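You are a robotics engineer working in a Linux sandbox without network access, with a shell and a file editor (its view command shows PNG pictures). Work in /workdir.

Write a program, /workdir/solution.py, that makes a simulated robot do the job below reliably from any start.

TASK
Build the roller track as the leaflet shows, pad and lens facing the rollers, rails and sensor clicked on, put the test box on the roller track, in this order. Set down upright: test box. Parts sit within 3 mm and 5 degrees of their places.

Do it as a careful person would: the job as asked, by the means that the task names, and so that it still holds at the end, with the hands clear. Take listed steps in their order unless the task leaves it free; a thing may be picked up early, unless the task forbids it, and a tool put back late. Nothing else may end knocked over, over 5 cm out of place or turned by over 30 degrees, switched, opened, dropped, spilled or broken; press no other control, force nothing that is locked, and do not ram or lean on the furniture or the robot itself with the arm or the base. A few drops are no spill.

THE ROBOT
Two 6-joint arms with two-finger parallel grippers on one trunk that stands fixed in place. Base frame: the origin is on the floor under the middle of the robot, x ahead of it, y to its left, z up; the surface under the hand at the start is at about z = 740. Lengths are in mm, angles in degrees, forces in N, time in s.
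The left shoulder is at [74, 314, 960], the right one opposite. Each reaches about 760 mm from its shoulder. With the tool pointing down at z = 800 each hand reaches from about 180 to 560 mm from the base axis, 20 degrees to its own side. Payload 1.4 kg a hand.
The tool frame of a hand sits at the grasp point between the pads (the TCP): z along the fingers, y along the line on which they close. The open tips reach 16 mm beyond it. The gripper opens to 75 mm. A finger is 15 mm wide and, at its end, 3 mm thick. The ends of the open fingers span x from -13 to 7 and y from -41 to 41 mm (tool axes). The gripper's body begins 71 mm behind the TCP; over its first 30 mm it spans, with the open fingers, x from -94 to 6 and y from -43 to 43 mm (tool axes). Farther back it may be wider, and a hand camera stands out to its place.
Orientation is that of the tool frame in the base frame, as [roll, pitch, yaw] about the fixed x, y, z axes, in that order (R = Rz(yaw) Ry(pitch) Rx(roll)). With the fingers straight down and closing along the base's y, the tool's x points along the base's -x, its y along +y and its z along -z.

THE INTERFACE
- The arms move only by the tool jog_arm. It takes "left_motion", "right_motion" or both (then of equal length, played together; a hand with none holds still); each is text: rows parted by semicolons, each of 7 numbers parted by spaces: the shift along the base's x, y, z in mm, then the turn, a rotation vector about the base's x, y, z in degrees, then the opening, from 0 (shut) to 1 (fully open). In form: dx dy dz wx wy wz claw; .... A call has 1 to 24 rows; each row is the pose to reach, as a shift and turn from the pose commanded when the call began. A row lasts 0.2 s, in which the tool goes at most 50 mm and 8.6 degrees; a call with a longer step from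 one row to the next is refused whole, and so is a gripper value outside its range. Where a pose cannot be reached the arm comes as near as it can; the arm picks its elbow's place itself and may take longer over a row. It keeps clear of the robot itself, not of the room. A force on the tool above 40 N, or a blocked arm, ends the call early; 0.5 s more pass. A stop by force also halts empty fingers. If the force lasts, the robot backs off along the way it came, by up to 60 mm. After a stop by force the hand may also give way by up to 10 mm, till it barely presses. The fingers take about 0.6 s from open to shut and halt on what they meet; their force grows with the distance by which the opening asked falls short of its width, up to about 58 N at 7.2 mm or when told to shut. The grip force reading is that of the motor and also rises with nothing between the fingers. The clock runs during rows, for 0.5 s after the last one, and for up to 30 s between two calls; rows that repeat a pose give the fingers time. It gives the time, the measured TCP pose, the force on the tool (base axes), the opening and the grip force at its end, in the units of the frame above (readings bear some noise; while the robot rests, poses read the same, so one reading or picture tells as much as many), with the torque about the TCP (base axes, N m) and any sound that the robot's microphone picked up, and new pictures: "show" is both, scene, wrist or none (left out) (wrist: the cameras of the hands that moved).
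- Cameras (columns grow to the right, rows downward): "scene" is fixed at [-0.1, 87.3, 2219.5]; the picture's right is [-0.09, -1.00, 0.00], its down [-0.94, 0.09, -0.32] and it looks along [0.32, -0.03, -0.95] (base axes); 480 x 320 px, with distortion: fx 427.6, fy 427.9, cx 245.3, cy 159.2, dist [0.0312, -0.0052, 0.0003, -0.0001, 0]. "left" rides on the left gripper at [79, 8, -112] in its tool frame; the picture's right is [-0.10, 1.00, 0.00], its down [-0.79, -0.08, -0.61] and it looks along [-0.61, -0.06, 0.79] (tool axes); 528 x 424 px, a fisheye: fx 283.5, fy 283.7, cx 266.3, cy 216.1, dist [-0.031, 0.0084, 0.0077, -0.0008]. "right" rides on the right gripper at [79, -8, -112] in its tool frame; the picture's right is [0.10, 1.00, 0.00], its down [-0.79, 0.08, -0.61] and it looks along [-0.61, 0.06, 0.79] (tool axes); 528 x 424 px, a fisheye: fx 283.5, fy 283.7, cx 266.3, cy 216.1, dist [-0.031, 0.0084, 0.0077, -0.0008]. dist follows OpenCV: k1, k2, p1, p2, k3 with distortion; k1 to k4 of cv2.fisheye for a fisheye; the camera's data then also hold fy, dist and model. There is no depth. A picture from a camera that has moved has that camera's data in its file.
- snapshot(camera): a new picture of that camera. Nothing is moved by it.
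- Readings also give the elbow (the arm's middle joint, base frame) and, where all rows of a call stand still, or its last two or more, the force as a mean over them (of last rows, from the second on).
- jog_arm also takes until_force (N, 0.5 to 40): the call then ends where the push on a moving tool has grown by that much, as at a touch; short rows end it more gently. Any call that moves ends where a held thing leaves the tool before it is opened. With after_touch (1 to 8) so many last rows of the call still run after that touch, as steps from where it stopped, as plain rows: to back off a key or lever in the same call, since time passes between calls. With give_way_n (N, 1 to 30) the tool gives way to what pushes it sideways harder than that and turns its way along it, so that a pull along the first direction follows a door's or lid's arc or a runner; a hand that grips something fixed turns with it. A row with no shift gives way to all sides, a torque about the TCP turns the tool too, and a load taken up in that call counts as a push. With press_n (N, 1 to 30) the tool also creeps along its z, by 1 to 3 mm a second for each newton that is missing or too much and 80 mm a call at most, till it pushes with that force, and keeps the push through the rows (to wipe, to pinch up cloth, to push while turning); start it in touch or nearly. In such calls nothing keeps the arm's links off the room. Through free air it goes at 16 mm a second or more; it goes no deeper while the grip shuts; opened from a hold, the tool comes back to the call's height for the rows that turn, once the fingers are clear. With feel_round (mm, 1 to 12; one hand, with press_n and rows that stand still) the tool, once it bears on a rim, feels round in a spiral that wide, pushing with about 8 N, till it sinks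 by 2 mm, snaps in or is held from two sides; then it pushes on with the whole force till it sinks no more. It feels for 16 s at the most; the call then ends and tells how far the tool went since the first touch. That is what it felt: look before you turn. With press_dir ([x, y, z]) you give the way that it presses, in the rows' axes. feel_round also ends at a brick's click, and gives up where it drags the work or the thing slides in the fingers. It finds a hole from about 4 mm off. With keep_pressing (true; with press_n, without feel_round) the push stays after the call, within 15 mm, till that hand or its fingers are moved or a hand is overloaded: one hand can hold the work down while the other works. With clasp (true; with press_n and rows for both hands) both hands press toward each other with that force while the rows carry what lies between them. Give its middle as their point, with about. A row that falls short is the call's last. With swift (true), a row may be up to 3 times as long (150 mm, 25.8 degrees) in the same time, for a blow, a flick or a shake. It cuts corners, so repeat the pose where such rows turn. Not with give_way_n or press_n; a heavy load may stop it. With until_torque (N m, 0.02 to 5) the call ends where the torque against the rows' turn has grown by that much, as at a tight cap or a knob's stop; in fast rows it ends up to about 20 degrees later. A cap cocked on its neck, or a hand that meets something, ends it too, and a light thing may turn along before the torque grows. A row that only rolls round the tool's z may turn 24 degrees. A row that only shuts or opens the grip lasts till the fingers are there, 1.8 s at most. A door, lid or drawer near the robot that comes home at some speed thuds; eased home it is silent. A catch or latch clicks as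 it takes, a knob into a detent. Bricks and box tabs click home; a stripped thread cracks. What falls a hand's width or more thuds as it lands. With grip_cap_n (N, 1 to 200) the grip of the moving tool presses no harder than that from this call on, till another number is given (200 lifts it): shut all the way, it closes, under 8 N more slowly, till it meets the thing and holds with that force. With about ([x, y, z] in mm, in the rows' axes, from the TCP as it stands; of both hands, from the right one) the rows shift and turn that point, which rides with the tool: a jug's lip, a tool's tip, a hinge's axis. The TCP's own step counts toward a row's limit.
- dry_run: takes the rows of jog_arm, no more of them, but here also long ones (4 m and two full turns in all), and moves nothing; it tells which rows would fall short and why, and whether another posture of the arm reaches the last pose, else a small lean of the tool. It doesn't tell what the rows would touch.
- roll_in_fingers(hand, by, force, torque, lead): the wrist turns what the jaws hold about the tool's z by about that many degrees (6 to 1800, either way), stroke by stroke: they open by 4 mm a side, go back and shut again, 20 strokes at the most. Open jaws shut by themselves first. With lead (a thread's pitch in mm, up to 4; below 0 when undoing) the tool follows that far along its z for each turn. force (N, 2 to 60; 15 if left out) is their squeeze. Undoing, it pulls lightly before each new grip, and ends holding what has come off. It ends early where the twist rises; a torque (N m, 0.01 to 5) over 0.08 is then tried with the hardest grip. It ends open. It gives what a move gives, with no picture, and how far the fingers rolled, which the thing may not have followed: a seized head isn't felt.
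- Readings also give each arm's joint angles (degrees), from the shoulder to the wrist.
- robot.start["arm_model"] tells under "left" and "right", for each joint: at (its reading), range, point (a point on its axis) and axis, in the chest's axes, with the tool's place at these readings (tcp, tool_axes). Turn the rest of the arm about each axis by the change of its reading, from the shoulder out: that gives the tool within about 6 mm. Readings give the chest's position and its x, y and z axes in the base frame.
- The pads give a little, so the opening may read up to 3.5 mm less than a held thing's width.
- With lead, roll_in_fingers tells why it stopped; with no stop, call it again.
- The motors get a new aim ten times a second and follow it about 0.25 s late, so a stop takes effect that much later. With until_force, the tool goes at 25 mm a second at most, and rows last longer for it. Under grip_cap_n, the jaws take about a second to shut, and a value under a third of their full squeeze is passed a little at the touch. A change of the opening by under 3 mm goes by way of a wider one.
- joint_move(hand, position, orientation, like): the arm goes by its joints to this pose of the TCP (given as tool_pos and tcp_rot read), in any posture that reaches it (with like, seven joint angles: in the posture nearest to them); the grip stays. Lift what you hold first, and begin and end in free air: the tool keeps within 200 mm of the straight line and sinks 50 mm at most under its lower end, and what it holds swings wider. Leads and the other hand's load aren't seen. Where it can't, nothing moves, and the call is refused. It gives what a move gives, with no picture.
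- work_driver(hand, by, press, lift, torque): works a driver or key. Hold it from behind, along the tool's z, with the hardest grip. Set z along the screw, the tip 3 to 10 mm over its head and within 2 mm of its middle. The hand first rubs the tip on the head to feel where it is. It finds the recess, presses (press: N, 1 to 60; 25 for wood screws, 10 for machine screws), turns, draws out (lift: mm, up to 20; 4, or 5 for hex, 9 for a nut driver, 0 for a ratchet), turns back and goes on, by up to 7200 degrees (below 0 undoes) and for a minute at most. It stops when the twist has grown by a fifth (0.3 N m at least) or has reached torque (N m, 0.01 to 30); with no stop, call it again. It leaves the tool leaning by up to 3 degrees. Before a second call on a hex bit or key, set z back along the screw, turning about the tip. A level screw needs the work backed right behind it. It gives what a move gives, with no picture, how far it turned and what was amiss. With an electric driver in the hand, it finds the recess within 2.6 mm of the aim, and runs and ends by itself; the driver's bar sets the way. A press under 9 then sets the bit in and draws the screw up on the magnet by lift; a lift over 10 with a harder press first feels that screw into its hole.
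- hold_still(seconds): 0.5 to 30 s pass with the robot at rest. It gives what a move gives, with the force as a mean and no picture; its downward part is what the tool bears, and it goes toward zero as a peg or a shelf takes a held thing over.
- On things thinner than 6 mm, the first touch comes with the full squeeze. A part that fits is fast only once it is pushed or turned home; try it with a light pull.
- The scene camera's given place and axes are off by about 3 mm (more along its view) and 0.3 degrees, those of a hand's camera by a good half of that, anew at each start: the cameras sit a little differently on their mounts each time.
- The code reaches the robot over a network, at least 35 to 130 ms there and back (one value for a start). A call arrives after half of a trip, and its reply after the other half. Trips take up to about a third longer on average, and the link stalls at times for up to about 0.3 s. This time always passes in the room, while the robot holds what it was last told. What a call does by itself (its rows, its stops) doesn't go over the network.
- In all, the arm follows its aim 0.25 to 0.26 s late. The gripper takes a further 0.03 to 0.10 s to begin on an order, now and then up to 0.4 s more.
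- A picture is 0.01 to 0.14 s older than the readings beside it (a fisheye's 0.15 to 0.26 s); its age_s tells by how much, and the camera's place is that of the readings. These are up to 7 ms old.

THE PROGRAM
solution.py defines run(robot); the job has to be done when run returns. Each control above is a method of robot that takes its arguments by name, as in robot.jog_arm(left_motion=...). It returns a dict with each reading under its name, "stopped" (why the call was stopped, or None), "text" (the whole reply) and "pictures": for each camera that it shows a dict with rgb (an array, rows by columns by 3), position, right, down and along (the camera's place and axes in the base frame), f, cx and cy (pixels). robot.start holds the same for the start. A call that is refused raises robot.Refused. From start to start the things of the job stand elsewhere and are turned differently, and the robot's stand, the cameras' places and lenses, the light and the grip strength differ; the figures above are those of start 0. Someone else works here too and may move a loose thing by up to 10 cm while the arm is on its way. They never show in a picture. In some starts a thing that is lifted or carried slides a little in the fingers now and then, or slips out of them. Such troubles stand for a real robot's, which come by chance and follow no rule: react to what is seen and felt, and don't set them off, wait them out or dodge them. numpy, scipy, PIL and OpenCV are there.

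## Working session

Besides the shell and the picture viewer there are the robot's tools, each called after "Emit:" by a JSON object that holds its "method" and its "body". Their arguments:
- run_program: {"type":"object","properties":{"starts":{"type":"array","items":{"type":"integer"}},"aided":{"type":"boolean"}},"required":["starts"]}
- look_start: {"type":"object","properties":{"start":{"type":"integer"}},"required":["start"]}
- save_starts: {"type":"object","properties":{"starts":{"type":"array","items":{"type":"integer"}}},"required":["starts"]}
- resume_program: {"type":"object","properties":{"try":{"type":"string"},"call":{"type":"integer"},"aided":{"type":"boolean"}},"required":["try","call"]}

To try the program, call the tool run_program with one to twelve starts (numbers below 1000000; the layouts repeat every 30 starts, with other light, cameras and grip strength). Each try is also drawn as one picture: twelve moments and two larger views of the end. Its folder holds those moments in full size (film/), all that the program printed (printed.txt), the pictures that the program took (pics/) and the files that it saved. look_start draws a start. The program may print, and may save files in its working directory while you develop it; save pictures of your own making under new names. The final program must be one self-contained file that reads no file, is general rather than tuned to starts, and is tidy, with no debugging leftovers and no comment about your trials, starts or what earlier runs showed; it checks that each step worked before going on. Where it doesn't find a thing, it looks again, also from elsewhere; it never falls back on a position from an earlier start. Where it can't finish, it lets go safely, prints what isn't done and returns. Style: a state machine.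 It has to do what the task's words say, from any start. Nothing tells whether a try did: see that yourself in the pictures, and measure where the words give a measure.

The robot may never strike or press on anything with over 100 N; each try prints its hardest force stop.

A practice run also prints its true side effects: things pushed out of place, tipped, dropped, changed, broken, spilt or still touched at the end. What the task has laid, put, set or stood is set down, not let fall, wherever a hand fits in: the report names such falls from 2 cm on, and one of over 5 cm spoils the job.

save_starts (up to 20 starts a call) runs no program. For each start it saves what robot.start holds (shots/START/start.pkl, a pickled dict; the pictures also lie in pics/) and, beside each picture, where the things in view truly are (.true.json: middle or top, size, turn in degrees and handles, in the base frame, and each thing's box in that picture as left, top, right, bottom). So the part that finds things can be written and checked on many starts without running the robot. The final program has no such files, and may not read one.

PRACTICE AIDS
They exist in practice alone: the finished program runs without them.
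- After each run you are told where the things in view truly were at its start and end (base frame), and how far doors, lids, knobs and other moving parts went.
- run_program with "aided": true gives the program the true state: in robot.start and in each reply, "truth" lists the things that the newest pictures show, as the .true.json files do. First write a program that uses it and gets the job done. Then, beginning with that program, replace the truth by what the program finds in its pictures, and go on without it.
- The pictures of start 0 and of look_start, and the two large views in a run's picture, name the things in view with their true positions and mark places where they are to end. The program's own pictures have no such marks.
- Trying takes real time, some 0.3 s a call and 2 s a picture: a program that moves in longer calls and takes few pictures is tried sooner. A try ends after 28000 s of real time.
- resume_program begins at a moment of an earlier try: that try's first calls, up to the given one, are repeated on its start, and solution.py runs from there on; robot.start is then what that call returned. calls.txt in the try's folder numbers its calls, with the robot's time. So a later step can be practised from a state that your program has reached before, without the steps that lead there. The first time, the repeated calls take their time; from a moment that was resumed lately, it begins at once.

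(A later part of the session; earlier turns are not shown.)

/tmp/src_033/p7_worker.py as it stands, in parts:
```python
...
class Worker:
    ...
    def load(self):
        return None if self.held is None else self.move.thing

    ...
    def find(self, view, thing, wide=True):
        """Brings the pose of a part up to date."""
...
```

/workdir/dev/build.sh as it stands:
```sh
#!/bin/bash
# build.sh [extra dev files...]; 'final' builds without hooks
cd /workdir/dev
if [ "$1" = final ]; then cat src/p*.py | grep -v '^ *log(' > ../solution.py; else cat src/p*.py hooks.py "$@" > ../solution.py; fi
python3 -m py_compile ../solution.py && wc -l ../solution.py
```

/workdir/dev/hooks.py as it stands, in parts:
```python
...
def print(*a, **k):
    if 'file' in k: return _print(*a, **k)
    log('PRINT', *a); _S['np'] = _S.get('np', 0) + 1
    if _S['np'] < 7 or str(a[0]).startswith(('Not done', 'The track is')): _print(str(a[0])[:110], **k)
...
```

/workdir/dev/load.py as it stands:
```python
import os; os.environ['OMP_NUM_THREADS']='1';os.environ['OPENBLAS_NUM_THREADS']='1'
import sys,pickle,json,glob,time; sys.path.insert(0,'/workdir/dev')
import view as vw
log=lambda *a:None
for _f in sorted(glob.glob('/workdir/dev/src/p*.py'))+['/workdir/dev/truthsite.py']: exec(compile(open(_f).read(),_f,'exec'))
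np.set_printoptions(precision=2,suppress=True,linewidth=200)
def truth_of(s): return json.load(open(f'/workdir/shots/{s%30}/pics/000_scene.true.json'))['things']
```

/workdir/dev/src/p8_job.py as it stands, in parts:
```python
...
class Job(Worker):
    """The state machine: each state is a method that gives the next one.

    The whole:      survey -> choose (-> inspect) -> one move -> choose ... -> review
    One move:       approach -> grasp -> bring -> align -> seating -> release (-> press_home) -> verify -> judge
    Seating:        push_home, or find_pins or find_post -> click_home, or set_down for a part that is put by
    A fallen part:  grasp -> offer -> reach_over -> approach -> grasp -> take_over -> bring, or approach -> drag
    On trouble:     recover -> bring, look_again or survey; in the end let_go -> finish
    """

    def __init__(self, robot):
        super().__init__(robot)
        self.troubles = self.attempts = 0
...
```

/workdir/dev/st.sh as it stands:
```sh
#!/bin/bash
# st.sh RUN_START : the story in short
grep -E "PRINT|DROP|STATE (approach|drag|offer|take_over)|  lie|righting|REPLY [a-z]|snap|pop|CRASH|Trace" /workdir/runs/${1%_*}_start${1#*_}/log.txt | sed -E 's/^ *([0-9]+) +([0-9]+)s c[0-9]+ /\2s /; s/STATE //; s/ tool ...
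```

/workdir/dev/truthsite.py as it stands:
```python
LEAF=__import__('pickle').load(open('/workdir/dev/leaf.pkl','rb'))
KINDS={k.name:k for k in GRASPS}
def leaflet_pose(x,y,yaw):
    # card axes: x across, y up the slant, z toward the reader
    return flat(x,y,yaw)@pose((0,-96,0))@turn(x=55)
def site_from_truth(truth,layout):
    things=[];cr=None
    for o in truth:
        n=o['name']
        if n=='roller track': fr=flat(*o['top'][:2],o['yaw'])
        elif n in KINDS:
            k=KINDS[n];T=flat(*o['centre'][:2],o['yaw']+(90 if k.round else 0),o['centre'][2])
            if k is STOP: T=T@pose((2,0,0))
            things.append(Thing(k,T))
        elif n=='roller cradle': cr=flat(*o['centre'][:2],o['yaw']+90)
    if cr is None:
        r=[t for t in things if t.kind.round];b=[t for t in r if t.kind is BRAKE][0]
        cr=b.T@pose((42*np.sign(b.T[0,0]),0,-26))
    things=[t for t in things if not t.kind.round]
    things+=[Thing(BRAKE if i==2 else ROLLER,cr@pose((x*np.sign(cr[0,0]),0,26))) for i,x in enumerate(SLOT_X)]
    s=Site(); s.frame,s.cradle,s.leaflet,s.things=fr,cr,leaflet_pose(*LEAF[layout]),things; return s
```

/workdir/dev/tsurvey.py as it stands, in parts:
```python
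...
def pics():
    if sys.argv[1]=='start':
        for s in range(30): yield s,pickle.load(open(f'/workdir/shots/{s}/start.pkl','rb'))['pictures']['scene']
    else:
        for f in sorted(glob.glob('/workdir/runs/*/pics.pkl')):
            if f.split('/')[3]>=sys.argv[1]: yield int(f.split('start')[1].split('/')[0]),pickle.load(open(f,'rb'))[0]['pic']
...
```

View /workdir/runs/033_start200/film.png

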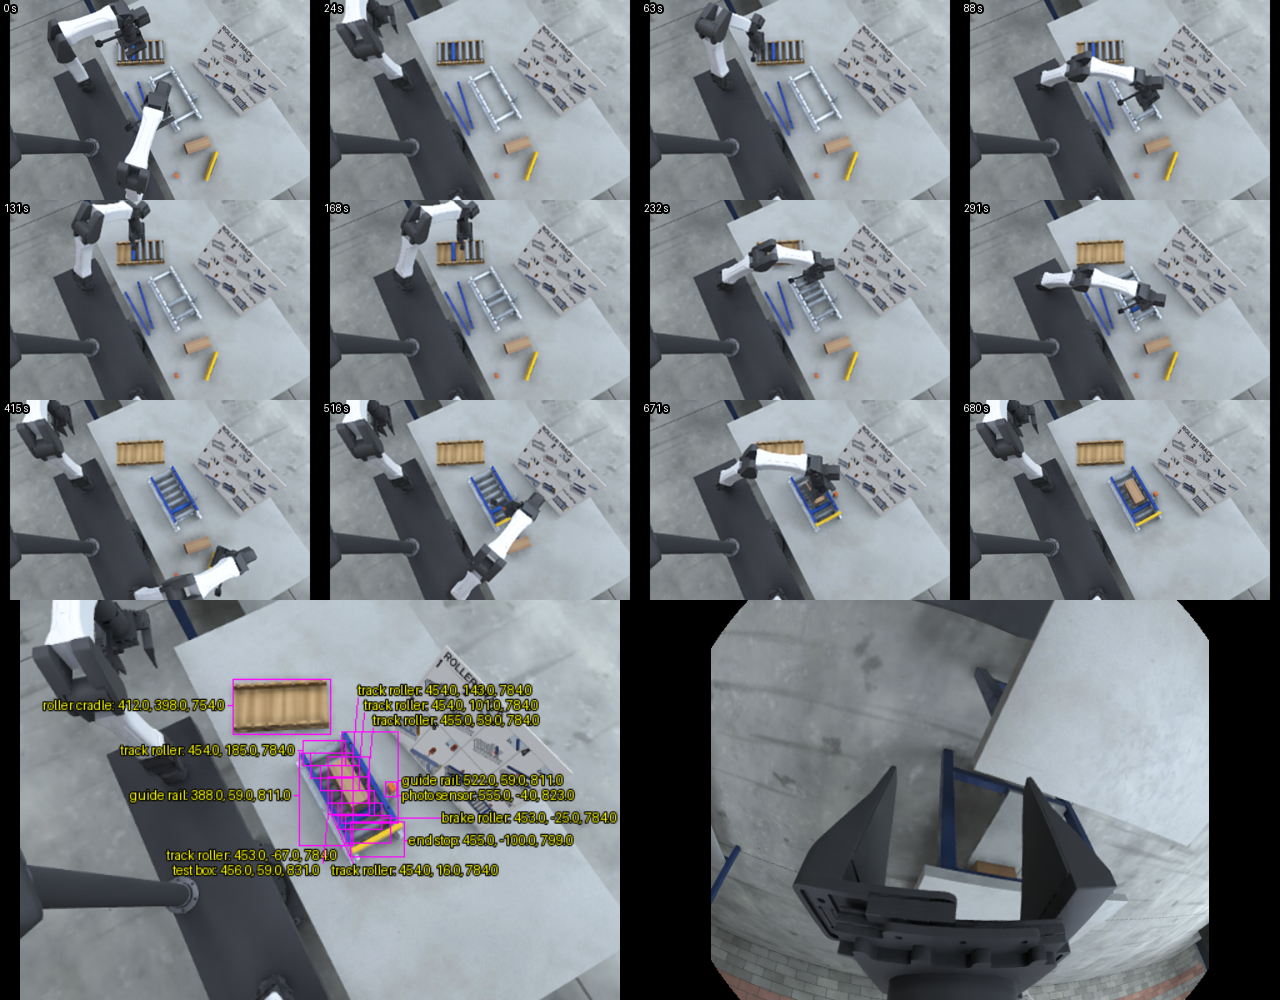

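Emit:
{"method": "run_program", "body": {"starts": [212,213,214,215,216,217,218,219,220,221,222,223], "aided": false}}

```text
start 212: the program ran to its end; ended at 667 s after 453 calls; force stops 0; side effects: none; picture: runs/034_start212/film.png
truly, at the start (base frame, mm): track roller middle [375.0, 442.0, 766.0], turned 173.0 degrees; track roller middle [417.0, 437.0, 766.0], turned 173.0 degrees; track roller middle [500.0, 427.0, 766.0], turned 173.0 degrees; track roller middle [542.0, 422.0, 766.0], turned 173.0 degrees; track roller middle [584.0, 417.0, 766.0], turned 173.0 degrees; brake roller middle [458.0, 432.0, 766.0], turned 173.0 degrees; track roller middle [625.0, 412.0, 766.0], turned 173.0 degrees; end stop middle [754.0, -204.0, 771.0], turned -119.0 degrees; guide rail middle [347.0, 89.0, 753.0], turned -95.0 degrees; guide rail middle [437.0, 109.0, 753.0], turned -89.0 degrees; photo sensor middle [548.0, -211.0, 765.0], turned 97.0 degrees; test box middle [416.0, -203.0, 775.0], turned -104.0 degrees; roller track top [555.0, 109.0, 796.0], turned -90.0 degrees; roller cradle middle [499.0, 427.0, 754.0], turned -97.0 degrees
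truly, at the end (base frame, mm): track roller middle [554.0, -17.0, 784.0], turned -90.0 degrees; track roller middle [555.0, 67.0, 784.0], turned 90.0 degrees; track roller middle [556.0, 109.0, 784.0], turned 90.0 degrees; track roller middle [555.0, 151.0, 784.0], turned 90.0 degrees; track roller middle [555.0, 193.0, 784.0], turned 90.0 degrees; brake roller middle [553.0, 25.0, 784.0], turned 90.0 degrees; track roller middle [554.0, 235.0, 784.0], turned 90.0 degrees; end stop middle [555.0, -50.0, 799.0], turned -90.0 degrees; guide rail middle [622.0, 109.0, 811.0], turned -90.0 degrees; guide rail middle [488.0, 109.0, 811.0], turned -90.0 degrees; photo sensor middle [655.0, 46.0, 823.0], turned -90.0 degrees; test box middle [555.0, 110.0, 831.0], turned -90.0 degrees
The track is built and the test box is on it.

start 213: the program ran to its end; ended at 548 s after 366 calls; force stops 0; side effects: none; picture: runs/034_start213/film.png
truly, at the start (base frame, mm): track roller middle [276.0, 257.0, 766.0], turned -173.0 degrees; track roller middle [318.0, 261.0, 766.0], turned -173.0 degrees; track roller middle [401.0, 271.0, 766.0], turned -173.0 degrees; track roller middle [443.0, 276.0, 766.0], turned -173.0 degrees; track roller middle [484.0, 281.0, 766.0], turned -173.0 degrees; brake roller middle [359.0, 266.0, 766.0], turned -173.0 degrees; track roller middle [526.0, 285.0, 766.0], turned -173.0 degrees; end stop middle [559.0, -302.0, 771.0], turned -64.0 degrees; guide rail middle [248.0, -70.0, 753.0], turned 73.0 degrees; guide rail middle [316.0, 148.0, 753.0], turned 178.0 degrees; photo sensor middle [278.0, -421.0, 765.0], turned 57.0 degrees; test box middle [265.0, -296.0, 775.0], turned 163.0 degrees; roller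 track top [405.0, -41.0, 796.0], turned -90.0 degrees; roller cradle middle [400.0, 271.0, 754.0], turned -83.0 degrees
truly, at the end (base frame, mm): track roller middle [406.0, 85.0, 784.0], turned -90.0 degrees; track roller middle [404.0, 43.0, 784.0], turned -90.0 degrees; track roller middle [404.0, 1.0, 784.0], turned -90.0 degrees; track roller middle [404.0, -167.0, 784.0], turned -90.0 degrees; track roller middle [404.0, -83.0, 784.0], turned -90.0 degrees; brake roller middle [403.0, -125.0, 784.0], turned -90.0 degrees; track roller middle [405.0, -41.0, 784.0], turned -90.0 degrees; end stop middle [406.0, -200.0, 799.0], turned -90.0 degrees; guide rail middle [472.0, -41.0, 811.0], turned 90.0 degrees; guide rail middle [338.0, -41.0, 811.0], turned 90.0 degrees; photo sensor middle [505.0, -104.0, 823.0], turned -91.0 degrees; test box middle [405.0, -41.0, 831.0], turned -90.0 degrees; roller track top [405.0, -41.0, 796.0], turned -90.0 degrees; roller cradle middle [401.0, 271.0, 754.0], turned -83.0 degrees
The track is built and the test box is on it.

start 214: the program ran to its end; ended at 624 s after 420 calls; force stops 0; side effects: none; picture: runs/034_start214/film.png
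truly, at the start (base frame, mm): track roller middle [247.0, 192.0, 766.0], turned -174.0 degrees; track roller middle [288.0, 197.0, 766.0], turned -174.0 degrees; track roller middle [372.0, 206.0, 766.0], turned -174.0 degrees; track roller middle [413.0, 211.0, 766.0], turned -174.0 degrees; track roller middle [455.0, 215.0, 766.0], turned -174.0 degrees; brake roller middle [330.0, 201.0, 766.0], turned -174.0 degrees; track roller middle [497.0, 220.0, 766.0], turned -174.0 degrees; end stop middle [531.0, -401.0, 771.0], turned 28.0 degrees; guide rail middle [210.0, -167.0, 753.0], turned -92.0 degrees; guide rail middle [255.0, -74.0, 753.0], turned 92.0 degrees; photo sensor middle [401.0, -129.0, 765.0], turned 174.0 degrees; test box middle [381.0, -446.0, 775.0], turned 14.0 degrees; roller track top [405.0, -91.0, 796.0], turned -90.0 degrees; roller cradle middle [371.0, 206.0, 754.0], turned -84.0 degrees
truly, at the end (base frame, mm): track roller middle [404.0, 35.0, 784.0], turned -90.0 degrees; track roller middle [404.0, -7.0, 784.0], turned -90.0 degrees; track roller middle [403.0, -217.0, 784.0], turned -90.0 degrees; track roller middle [404.0, -133.0, 784.0], turned -90.0 degrees; track roller middle [404.0, -49.0, 784.0], turned -90.0 degrees; brake roller middle [403.0, -175.0, 784.0], turned 90.0 degrees; track roller middle [404.0, -91.0, 784.0], turned -90.0 degrees; end stop middle [407.0, -250.0, 799.0], turned -90.0 degrees; guide rail middle [338.0, -91.0, 811.0], turned -90.0 degrees; guide rail middle [472.0, -91.0, 811.0], turned 90.0 degrees; photo sensor middle [505.0, -154.0, 823.0], turned -90.0 degrees; test box middle [406.0, -91.0, 831.0], turned 90.0 degrees; roller track top [405.0, -91.0, 796.0], turned -90.0 degrees
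The track is built and the test box is on it.

start 215: the program ran to its end; ended at 585 s after 407 calls; force stops 0; side effects: none; picture: runs/034_start215/film.png
truly, at the start (base frame, mm): track roller middle [283.0, 211.0, 766.0], turned -171.0 degrees; track roller middle [325.0, 217.0, 766.0], turned -171.0 degrees; track roller middle [408.0, 230.0, 766.0], turned -171.0 degrees; track roller middle [449.0, 236.0, 766.0], turned -171.0 degrees; track roller middle [491.0, 242.0, 766.0], turned -171.0 degrees; brake roller middle [366.0, 223.0, 766.0], turned -171.0 degrees; track roller middle [532.0, 249.0, 766.0], turned -171.0 degrees; end stop middle [383.0, -435.0, 771.0], turned 79.0 degrees; guide rail middle [256.0, -146.0, 753.0], turned 96.0 degrees; guide rail middle [329.0, -137.0, 753.0], turned -92.0 degrees; photo sensor middle [632.0, -380.0, 765.0], turned -57.0 degrees; test box middle [454.0, -335.0, 775.0], turned 36.0 degrees; roller track top [455.0, -91.0, 796.0], turned -90.0 degrees; roller cradle middle [407.0, 230.0, 754.0], turned -81.0 degrees
truly, at the end (base frame, mm): track roller middle [455.0, 35.0, 784.0], turned -90.0 degrees; track roller middle [453.0, -217.0, 784.0], turned 90.0 degrees; track roller middle [454.0, -133.0, 784.0], turned -90.0 degrees; track roller middle [454.0, -91.0, 784.0], turned -90.0 degrees; track roller middle [453.0, -49.0, 784.0], turned -90.0 degrees; brake roller middle [453.0, -175.0, 784.0], turned 90.0 degrees; track roller middle [454.0, -7.0, 784.0], turned -90.0 degrees; end stop middle [457.0, -251.0, 799.0], turned -90.0 degrees; guide rail middle [388.0, -91.0, 811.0], turned 90.0 degrees; guide rail middle [522.0, -91.0, 811.0], turned -90.0 degrees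; photo sensor middle [555.0, -154.0, 823.0], turned -89.0 degrees; test box middle [454.0, -92.0, 831.0], turned 90.0 degrees; roller track top [455.0, -91.0, 796.0], turned -90.0 degrees
The track is built and the test box is on it.

start 216: the program ran to its end; ended at 624 s after 422 calls; force stops 0; side effects: none; picture: runs/034_start216/film.png
truly, at the start (base frame, mm): track roller middle [335.0, 168.0, 766.0], turned -162.0 degrees; track roller middle [375.0, 181.0, 766.0], turned -162.0 degrees; track roller middle [455.0, 206.0, 766.0], turned -162.0 degrees; track roller middle [495.0, 219.0, 766.0], turned -162.0 degrees; track roller middle [535.0, 232.0, 766.0], turned -162.0 degrees; brake roller middle [415.0, 193.0, 766.0], turned -162.0 degrees; track roller middle [575.0, 245.0, 766.0], turned -162.0 degrees; end stop middle [467.0, -105.0, 771.0], turned 3.0 degrees; guide rail middle [265.0, -432.0, 753.0], turned 88.0 degrees; guide rail middle [293.0, -97.0, 753.0], turned -98.0 degrees; photo sensor middle [594.0, -494.0, 765.0], turned -120.0 degrees; test box middle [493.0, -343.0, 775.0], turned 100.0 degrees; roller track top [455.0, -91.0, 796.0], turned -90.0 degrees; leaflet middle [703.0, -196.0, 873.0], turned -85.0 degrees; roller cradle middle [455.0, 206.0, 754.0], turned -72.0 degrees
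truly, at the end (base frame, mm): track roller middle [453.0, -217.0, 784.0], turned 90.0 degrees; track roller middle [454.0, -133.0, 784.0], turned -90.0 degrees; track roller middle [454.0, -91.0, 784.0], turned -90.0 degrees; track roller middle [454.0, -49.0, 784.0], turned -90.0 degrees; track roller middle [454.0, -7.0, 784.0], turned -90.0 degrees; brake roller middle [454.0, -175.0, 784.0], turned 90.0 degrees; track roller middle [455.0, 35.0, 784.0], turned -90.0 degrees; end stop middle [454.0, -250.0, 799.0], turned -90.0 degrees; guide rail middle [388.0, -91.0, 811.0], turned -90.0 degrees; guide rail middle [522.0, -91.0, 811.0], turned -90.0 degrees; photo sensor middle [555.0, -154.0, 823.0], turned -86.0 degrees; test box middle [455.0, -92.0, 831.0], turned -90.0 degrees; roller track top [455.0, -91.0, 796.0], turned -90.0 degrees
The track is built and the test box is on it.

start 217: the program ran to its end; ended at 1075 s after 580 calls; force stops 0; side effects: none; picture: runs/034_start217/film.png
truly, at the start (base frame, mm): track roller middle [418.0, 478.0, 766.0], turned 172.0 degrees; track roller middle [460.0, 472.0, 766.0], turned 172.0 degrees; track roller middle [543.0, 460.0, 766.0], turned 172.0 degrees; track roller middle [584.0, 454.0, 766.0], turned 172.0 degrees; track roller middle [626.0, 448.0, 766.0], turned 172.0 degrees; brake roller middle [501.0, 466.0, 766.0], turned 172.0 degrees; track roller middle [667.0, 442.0, 766.0], turned 172.0 degrees; end stop middle [545.0, -183.0, 771.0], turned 44.0 degrees; guide rail middle [323.0, 106.0, 753.0], turned 87.0 degrees; guide rail middle [377.0, 58.0, 753.0], turned -90.0 degrees; photo sensor middle [510.0, 96.0, 765.0], turned -138.0 degrees; test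 box middle [408.0, -222.0, 775.0], turned 51.0 degrees; roller track top [505.0, 109.0, 796.0], turned -90.0 degrees
truly, at the end (base frame, mm): track roller middle [504.0, -17.0, 784.0], turned 90.0 degrees; track roller middle [505.0, 67.0, 784.0], turned -90.0 degrees; track roller middle [504.0, 109.0, 784.0], turned 90.0 degrees; track roller middle [504.0, 151.0, 784.0], turned 90.0 degrees; track roller middle [504.0, 193.0, 784.0], turned 90.0 degrees; brake roller middle [503.0, 25.0, 784.0], turned 90.0 degrees; track roller middle [503.0, 235.0, 784.0], turned -90.0 degrees; end stop middle [504.0, -51.0, 799.0], turned -90.0 degrees; guide rail middle [572.0, 109.0, 811.0], turned -90.0 degrees; guide rail middle [438.0, 109.0, 811.0], turned -90.0 degrees; photo sensor middle [605.0, 46.0, 823.0], turned -90.0 degrees; test box middle [505.0, 110.0, 831.0], turned 90.0 degrees
bring: the grip is 0.2 mm wide, not 18
inspect: the end stop is not where it fell
grasp: the fingers are held up above the part
align: the test box does not come over its seat
The track is built and the test box is on it.

start 218: the program ran to its end; ended at 715 s after 466 calls; force stops 0; side effects: none; picture: runs/034_start218/film.png
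truly, at the start (base frame, mm): track roller middle [293.0, 257.0, 766.0], turned 172.0 degrees; track roller middle [334.0, 251.0, 766.0], turned 172.0 degrees; track roller middle [418.0, 240.0, 766.0], turned 172.0 degrees; track roller middle [459.0, 235.0, 766.0], turned 172.0 degrees; track roller middle [501.0, 229.0, 766.0], turned 172.0 degrees; brake roller middle [376.0, 246.0, 766.0], turned 172.0 degrees; track roller middle [543.0, 224.0, 766.0], turned 172.0 degrees; end stop middle [301.0, -364.0, 771.0], turned -12.0 degrees; guide rail middle [242.0, -46.0, 753.0], turned 87.0 degrees; guide rail middle [293.0, -18.0, 753.0], turned -87.0 degrees; photo sensor middle [565.0, -260.0, 765.0], turned -38.0 degrees; test box middle [413.0, -504.0, 775.0], turned -46.0 degrees; roller track top [455.0, -41.0, 796.0], turned -90.0 degrees; roller cradle middle [417.0, 241.0, 754.0], turned -98.0 degrees
truly, at the end (base frame, mm): track roller middle [454.0, 85.0, 784.0], turned -90.0 degrees; track roller middle [454.0, -168.0, 784.0], turned -90.0 degrees; track roller middle [455.0, -83.0, 784.0], turned -90.0 degrees; track roller middle [454.0, -41.0, 784.0], turned -90.0 degrees; track roller middle [454.0, 1.0, 784.0], turned -90.0 degrees; brake roller middle [453.0, -125.0, 784.0], turned -90.0 degrees; track roller middle [454.0, 43.0, 784.0], turned -90.0 degrees; end stop middle [455.0, -200.0, 799.0], turned -90.0 degrees; guide rail middle [388.0, -41.0, 811.0], turned 90.0 degrees; guide rail middle [522.0, -41.0, 811.0], turned -90.0 degrees; photo sensor middle [555.0, -104.0, 823.0], turned -90.0 degrees; test box middle [454.0, -42.0, 831.0], turned 90.0 degrees; roller track top [455.0, -41.0, 796.0], turned -90.0 degrees
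find_pins: the rail does not find its pins
find_pins: the rail does not find its pins
find_pins: the rail does not find its pins
The track is built and the test box is on it.

start 219: the program ran to its end; ended at 526 s after 355 calls; force stops 0; side effects: none; picture: runs/034_start219/film.png
truly, at the start (base frame, mm): track roller middle [209.0, 349.0, 766.0], turned 171.0 degrees; track roller middle [250.0, 342.0, 766.0], turned 171.0 degrees; track roller middle [333.0, 330.0, 766.0], turned 171.0 degrees; track roller middle [375.0, 324.0, 766.0], turned 171.0 degrees; track roller middle [416.0, 317.0, 766.0], turned 171.0 degrees; brake roller middle [292.0, 336.0, 766.0], turned 171.0 degrees; track roller middle [458.0, 311.0, 766.0], turned 171.0 degrees; end stop middle [262.0, -279.0, 771.0], turned 174.0 degrees; guide rail middle [274.0, -24.0, 753.0], turned -84.0 degrees; guide rail middle [196.0, -10.0, 753.0], turned -89.0 degrees; photo sensor middle [467.0, -275.0, 765.0], turned 154.0 degrees; test box middle [441.0, -428.0, 775.0], turned -4.0 degrees; roller track top [405.0, 9.0, 796.0], turned -90.0 degrees; roller cradle middle [332.0, 330.0, 754.0], turned -99.0 degrees; leaflet middle [670.0, -28.0, 873.0], turned -102.0 degrees
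truly, at the end (base frame, mm): track roller middle [404.0, 135.0, 784.0], turned -90.0 degrees; track roller middle [406.0, 93.0, 784.0], turned 90.0 degrees; track roller middle [405.0, 51.0, 784.0], turned 90.0 degrees; track roller middle [404.0, -117.0, 784.0], turned -90.0 degrees; track roller middle [405.0, -33.0, 784.0], turned 90.0 degrees; brake roller middle [404.0, -75.0, 784.0], turned -90.0 degrees; track roller middle [404.0, 9.0, 784.0], turned 90.0 degrees; end stop middle [404.0, -150.0, 799.0], turned -90.0 degrees; guide rail middle [472.0, 9.0, 811.0], turned -90.0 degrees; guide rail middle [338.0, 9.0, 811.0], turned -90.0 degrees; photo sensor middle [505.0, -54.0, 823.0], turned -90.0 degrees; test box middle [405.0, 8.0, 831.0], turned 90.0 degrees; roller track top [405.0, 9.0, 796.0], turned -90.0 degrees; roller cradle middle [333.0, 330.0, 754.0], turned -99.0 degrees
The track is built and the test box is on it.

start 220: the program ran to its end; ended at 684 s after 467 calls; force stops 0; side effects: none; picture: runs/034_start220/film.png
truly, at the start (base frame, mm): track roller middle [395.0, 388.0, 766.0], turned -158.0 degrees; track roller middle [434.0, 403.0, 766.0], turned -158.0 degrees; track roller middle [512.0, 435.0, 766.0], turned -158.0 degrees; track roller middle [551.0, 450.0, 766.0], turned -158.0 degrees; track roller middle [590.0, 466.0, 766.0], turned -158.0 degrees; brake roller middle [473.0, 419.0, 766.0], turned -158.0 degrees; track roller middle [629.0, 481.0, 766.0], turned -158.0 degrees; end stop middle [463.0, -184.0, 771.0], turned 16.0 degrees; guide rail middle [305.0, -14.0, 753.0], turned -92.0 degrees; guide rail middle [369.0, 80.0, 753.0], turned -92.0 degrees; photo sensor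 middle [650.0, 37.0, 765.0], turned 175.0 degrees; test box middle [473.0, -366.0, 775.0], turned 163.0 degrees; roller track top [505.0, 109.0, 796.0], turned -90.0 degrees; roller cradle middle [511.0, 434.0, 754.0], turned -68.0 degrees
truly, at the end (base frame, mm): track roller middle [504.0, -17.0, 784.0], turned -90.0 degrees; track roller middle [504.0, 67.0, 784.0], turned -90.0 degrees; track roller middle [505.0, 108.0, 784.0], turned -90.0 degrees; track roller middle [504.0, 151.0, 784.0], turned -90.0 degrees; track roller middle [503.0, 193.0, 784.0], turned -90.0 degrees; brake roller middle [503.0, 25.0, 784.0], turned -90.0 degrees; track roller middle [505.0, 235.0, 784.0], turned 90.0 degrees; end stop middle [506.0, -50.0, 799.0], turned -90.0 degrees; guide rail middle [572.0, 109.0, 811.0], turned -90.0 degrees; guide rail middle [438.0, 109.0, 811.0], turned -90.0 degrees; photo sensor middle [605.0, 46.0, 823.0], turned -90.0 degrees; test box middle [507.0, 108.0, 831.0], turned -90.0 degrees
align: the guide rail does not come over its seat
The track is built and the test box is on it.

start 221: the program ran to its end; ended at 632 s after 419 calls; force stops 0; side effects: none; picture: runs/034_start221/film.png
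truly, at the start (base frame, mm): track roller middle [392.0, 365.0, 766.0], turned 157.0 degrees; track roller middle [430.0, 348.0, 766.0], turned 157.0 degrees; track roller middle [507.0, 315.0, 766.0], turned 157.0 degrees; track roller middle [546.0, 298.0, 766.0], turned 157.0 degrees; track roller middle [584.0, 282.0, 766.0], turned 157.0 degrees; brake roller middle [469.0, 331.0, 766.0], turned 157.0 degrees; track roller middle [623.0, 265.0, 766.0], turned 157.0 degrees; end stop middle [528.0, 13.0, 771.0], turned 7.0 degrees; guide rail middle [306.0, -7.0, 753.0], turned -91.0 degrees; guide rail middle [370.0, -65.0, 753.0], turned 78.0 degrees; photo sensor middle [532.0, -282.0, 765.0], turned -139.0 degrees; test box middle [580.0, -441.0, 775.0], turned -1.0 degrees; roller track top [505.0, 9.0, 796.0], turned -90.0 degrees; roller cradle middle [507.0, 315.0, 754.0], turned -113.0 degrees
truly, at the end (base frame, mm): track roller middle [503.0, -117.0, 784.0], turned -90.0 degrees; track roller middle [504.0, -33.0, 784.0], turned -90.0 degrees; track roller middle [505.0, 9.0, 784.0], turned 90.0 degrees; track roller middle [504.0, 51.0, 784.0], turned -90.0 degrees; track roller middle [504.0, 93.0, 784.0], turned 90.0 degrees; brake roller middle [503.0, -75.0, 784.0], turned 90.0 degrees; track roller middle [503.0, 135.0, 784.0], turned 90.0 degrees; end stop middle [507.0, -150.0, 799.0], turned -90.0 degrees; guide rail middle [572.0, 9.0, 811.0], turned -90.0 degrees; guide rail middle [438.0, 9.0, 811.0], turned 90.0 degrees; photo sensor middle [605.0, -54.0, 823.0], turned -89.0 degrees; test box middle [505.0, 7.0, 831.0], turned 90.0 degrees
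The track is built and the test box is on it.

start 222: the program ran to its end; ended at 544 s after 376 calls; force stops 0; side effects: none; picture: runs/034_start222/film.png
truly, at the start (base frame, mm): track roller middle [323.0, 171.0, 766.0], turned -180.0 degrees; track roller middle [365.0, 171.0, 766.0], turned -180.0 degrees; track roller middle [449.0, 171.0, 766.0], turned -180.0 degrees; track roller middle [491.0, 172.0, 766.0], turned -180.0 degrees; track roller middle [533.0, 172.0, 766.0], turned -180.0 degrees; brake roller middle [407.0, 171.0, 766.0], turned -180.0 degrees; track roller middle [575.0, 172.0, 766.0], turned -180.0 degrees; end stop middle [275.0, -497.0, 771.0], turned 144.0 degrees; guide rail middle [281.0, -69.0, 753.0], turned 73.0 degrees; guide rail middle [378.0, -387.0, 753.0], turned -177.0 degrees; photo sensor middle [671.0, -290.0, 765.0], turned -42.0 degrees; test box middle [466.0, -516.0, 775.0], turned 20.0 degrees; roller track top [455.0, -141.0, 796.0], turned -90.0 degrees; roller cradle middle [449.0, 171.0, 754.0], turned -90.0 degrees
truly, at the end (base frame, mm): track roller middle [455.0, -267.0, 784.0], turned 90.0 degrees; track roller middle [454.0, -183.0, 784.0], turned 90.0 degrees; track roller middle [454.0, -141.0, 784.0], turned -90.0 degrees; track roller middle [453.0, -99.0, 784.0], turned -90.0 degrees; track roller middle [454.0, -57.0, 784.0], turned -90.0 degrees; brake roller middle [454.0, -225.0, 784.0], turned 90.0 degrees; track roller middle [454.0, -15.0, 784.0], turned -90.0 degrees; end stop middle [456.0, -300.0, 799.0], turned -90.0 degrees; guide rail middle [388.0, -141.0, 811.0], turned 90.0 degrees; guide rail middle [522.0, -141.0, 811.0], turned 90.0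 degrees; photo sensor middle [555.0, -204.0, 823.0], turned -91.0 degrees; test box middle [454.0, -141.0, 831.0], turned 90.0 degrees; roller track top [455.0, -141.0, 796.0], turned -90.0 degrees
The track is built and the test box is on it.

start 223: the program ran to its end; ended at 627 s after 420 calls; force stops 0; side effects: none; picture: runs/034_start223/film.png
truly, at the start (base frame, mm): track roller middle [357.0, 261.0, 766.0], turned 176.0 degrees; track roller middle [399.0, 258.0, 766.0], turned 176.0 degrees; track roller middle [483.0, 253.0, 766.0], turned 176.0 degrees; track roller middle [525.0, 250.0, 766.0], turned 176.0 degrees; track roller middle [567.0, 247.0, 766.0], turned 176.0 degrees; brake roller middle [441.0, 256.0, 766.0], turned 176.0 degrees; track roller middle [609.0, 245.0, 766.0], turned 176.0 degrees; end stop middle [613.0, -371.0, 771.0], turned -32.0 degrees; guide rail middle [327.0, -83.0, 753.0], turned -93.0 degrees; guide rail middle [396.0, -123.0, 753.0], turned 84.0 degrees; photo sensor middle [589.0, -262.0, 765.0], turned 8.0 degrees; test box middle [413.0, -426.0, 775.0], turned -115.0 degrees; roller track top [505.0, -41.0, 796.0], turned -90.0 degrees; roller cradle middle [482.0, 253.0, 754.0], turned -94.0 degrees
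truly, at the end (base frame, mm): track roller middle [504.0, -41.0, 784.0], turned -90.0 degrees; track roller middle [504.0, -83.0, 784.0], turned -90.0 degrees; track roller middle [504.0, 1.0, 784.0], turned -90.0 degrees; track roller middle [503.0, -167.0, 784.0], turned -90.0 degrees; track roller middle [503.0, 43.0, 784.0], turned -90.0 degrees; brake roller middle [503.0, -125.0, 784.0], turned -90.0 degrees; track roller middle [504.0, 85.0, 784.0], turned -90.0 degrees; end stop middle [504.0, -200.0, 799.0], turned -90.0 degrees; guide rail middle [438.0, -41.0, 811.0], turned -90.0 degrees; guide rail middle [572.0, -41.0, 811.0], turned 90.0 degrees; photo sensor middle [605.0, -104.0, 823.0], turned -88.0 degrees; test box middle [506.0, -41.0, 831.0], turned -90.0 degrees; roller track top [505.0, -41.0, 796.0], turned -90.0 degrees
grasp: the right arm stopped: stopped in row 5 (right hand): the held thing left the tool; the commanded pose is now the measured one
The track is built and the test box is on it.
```

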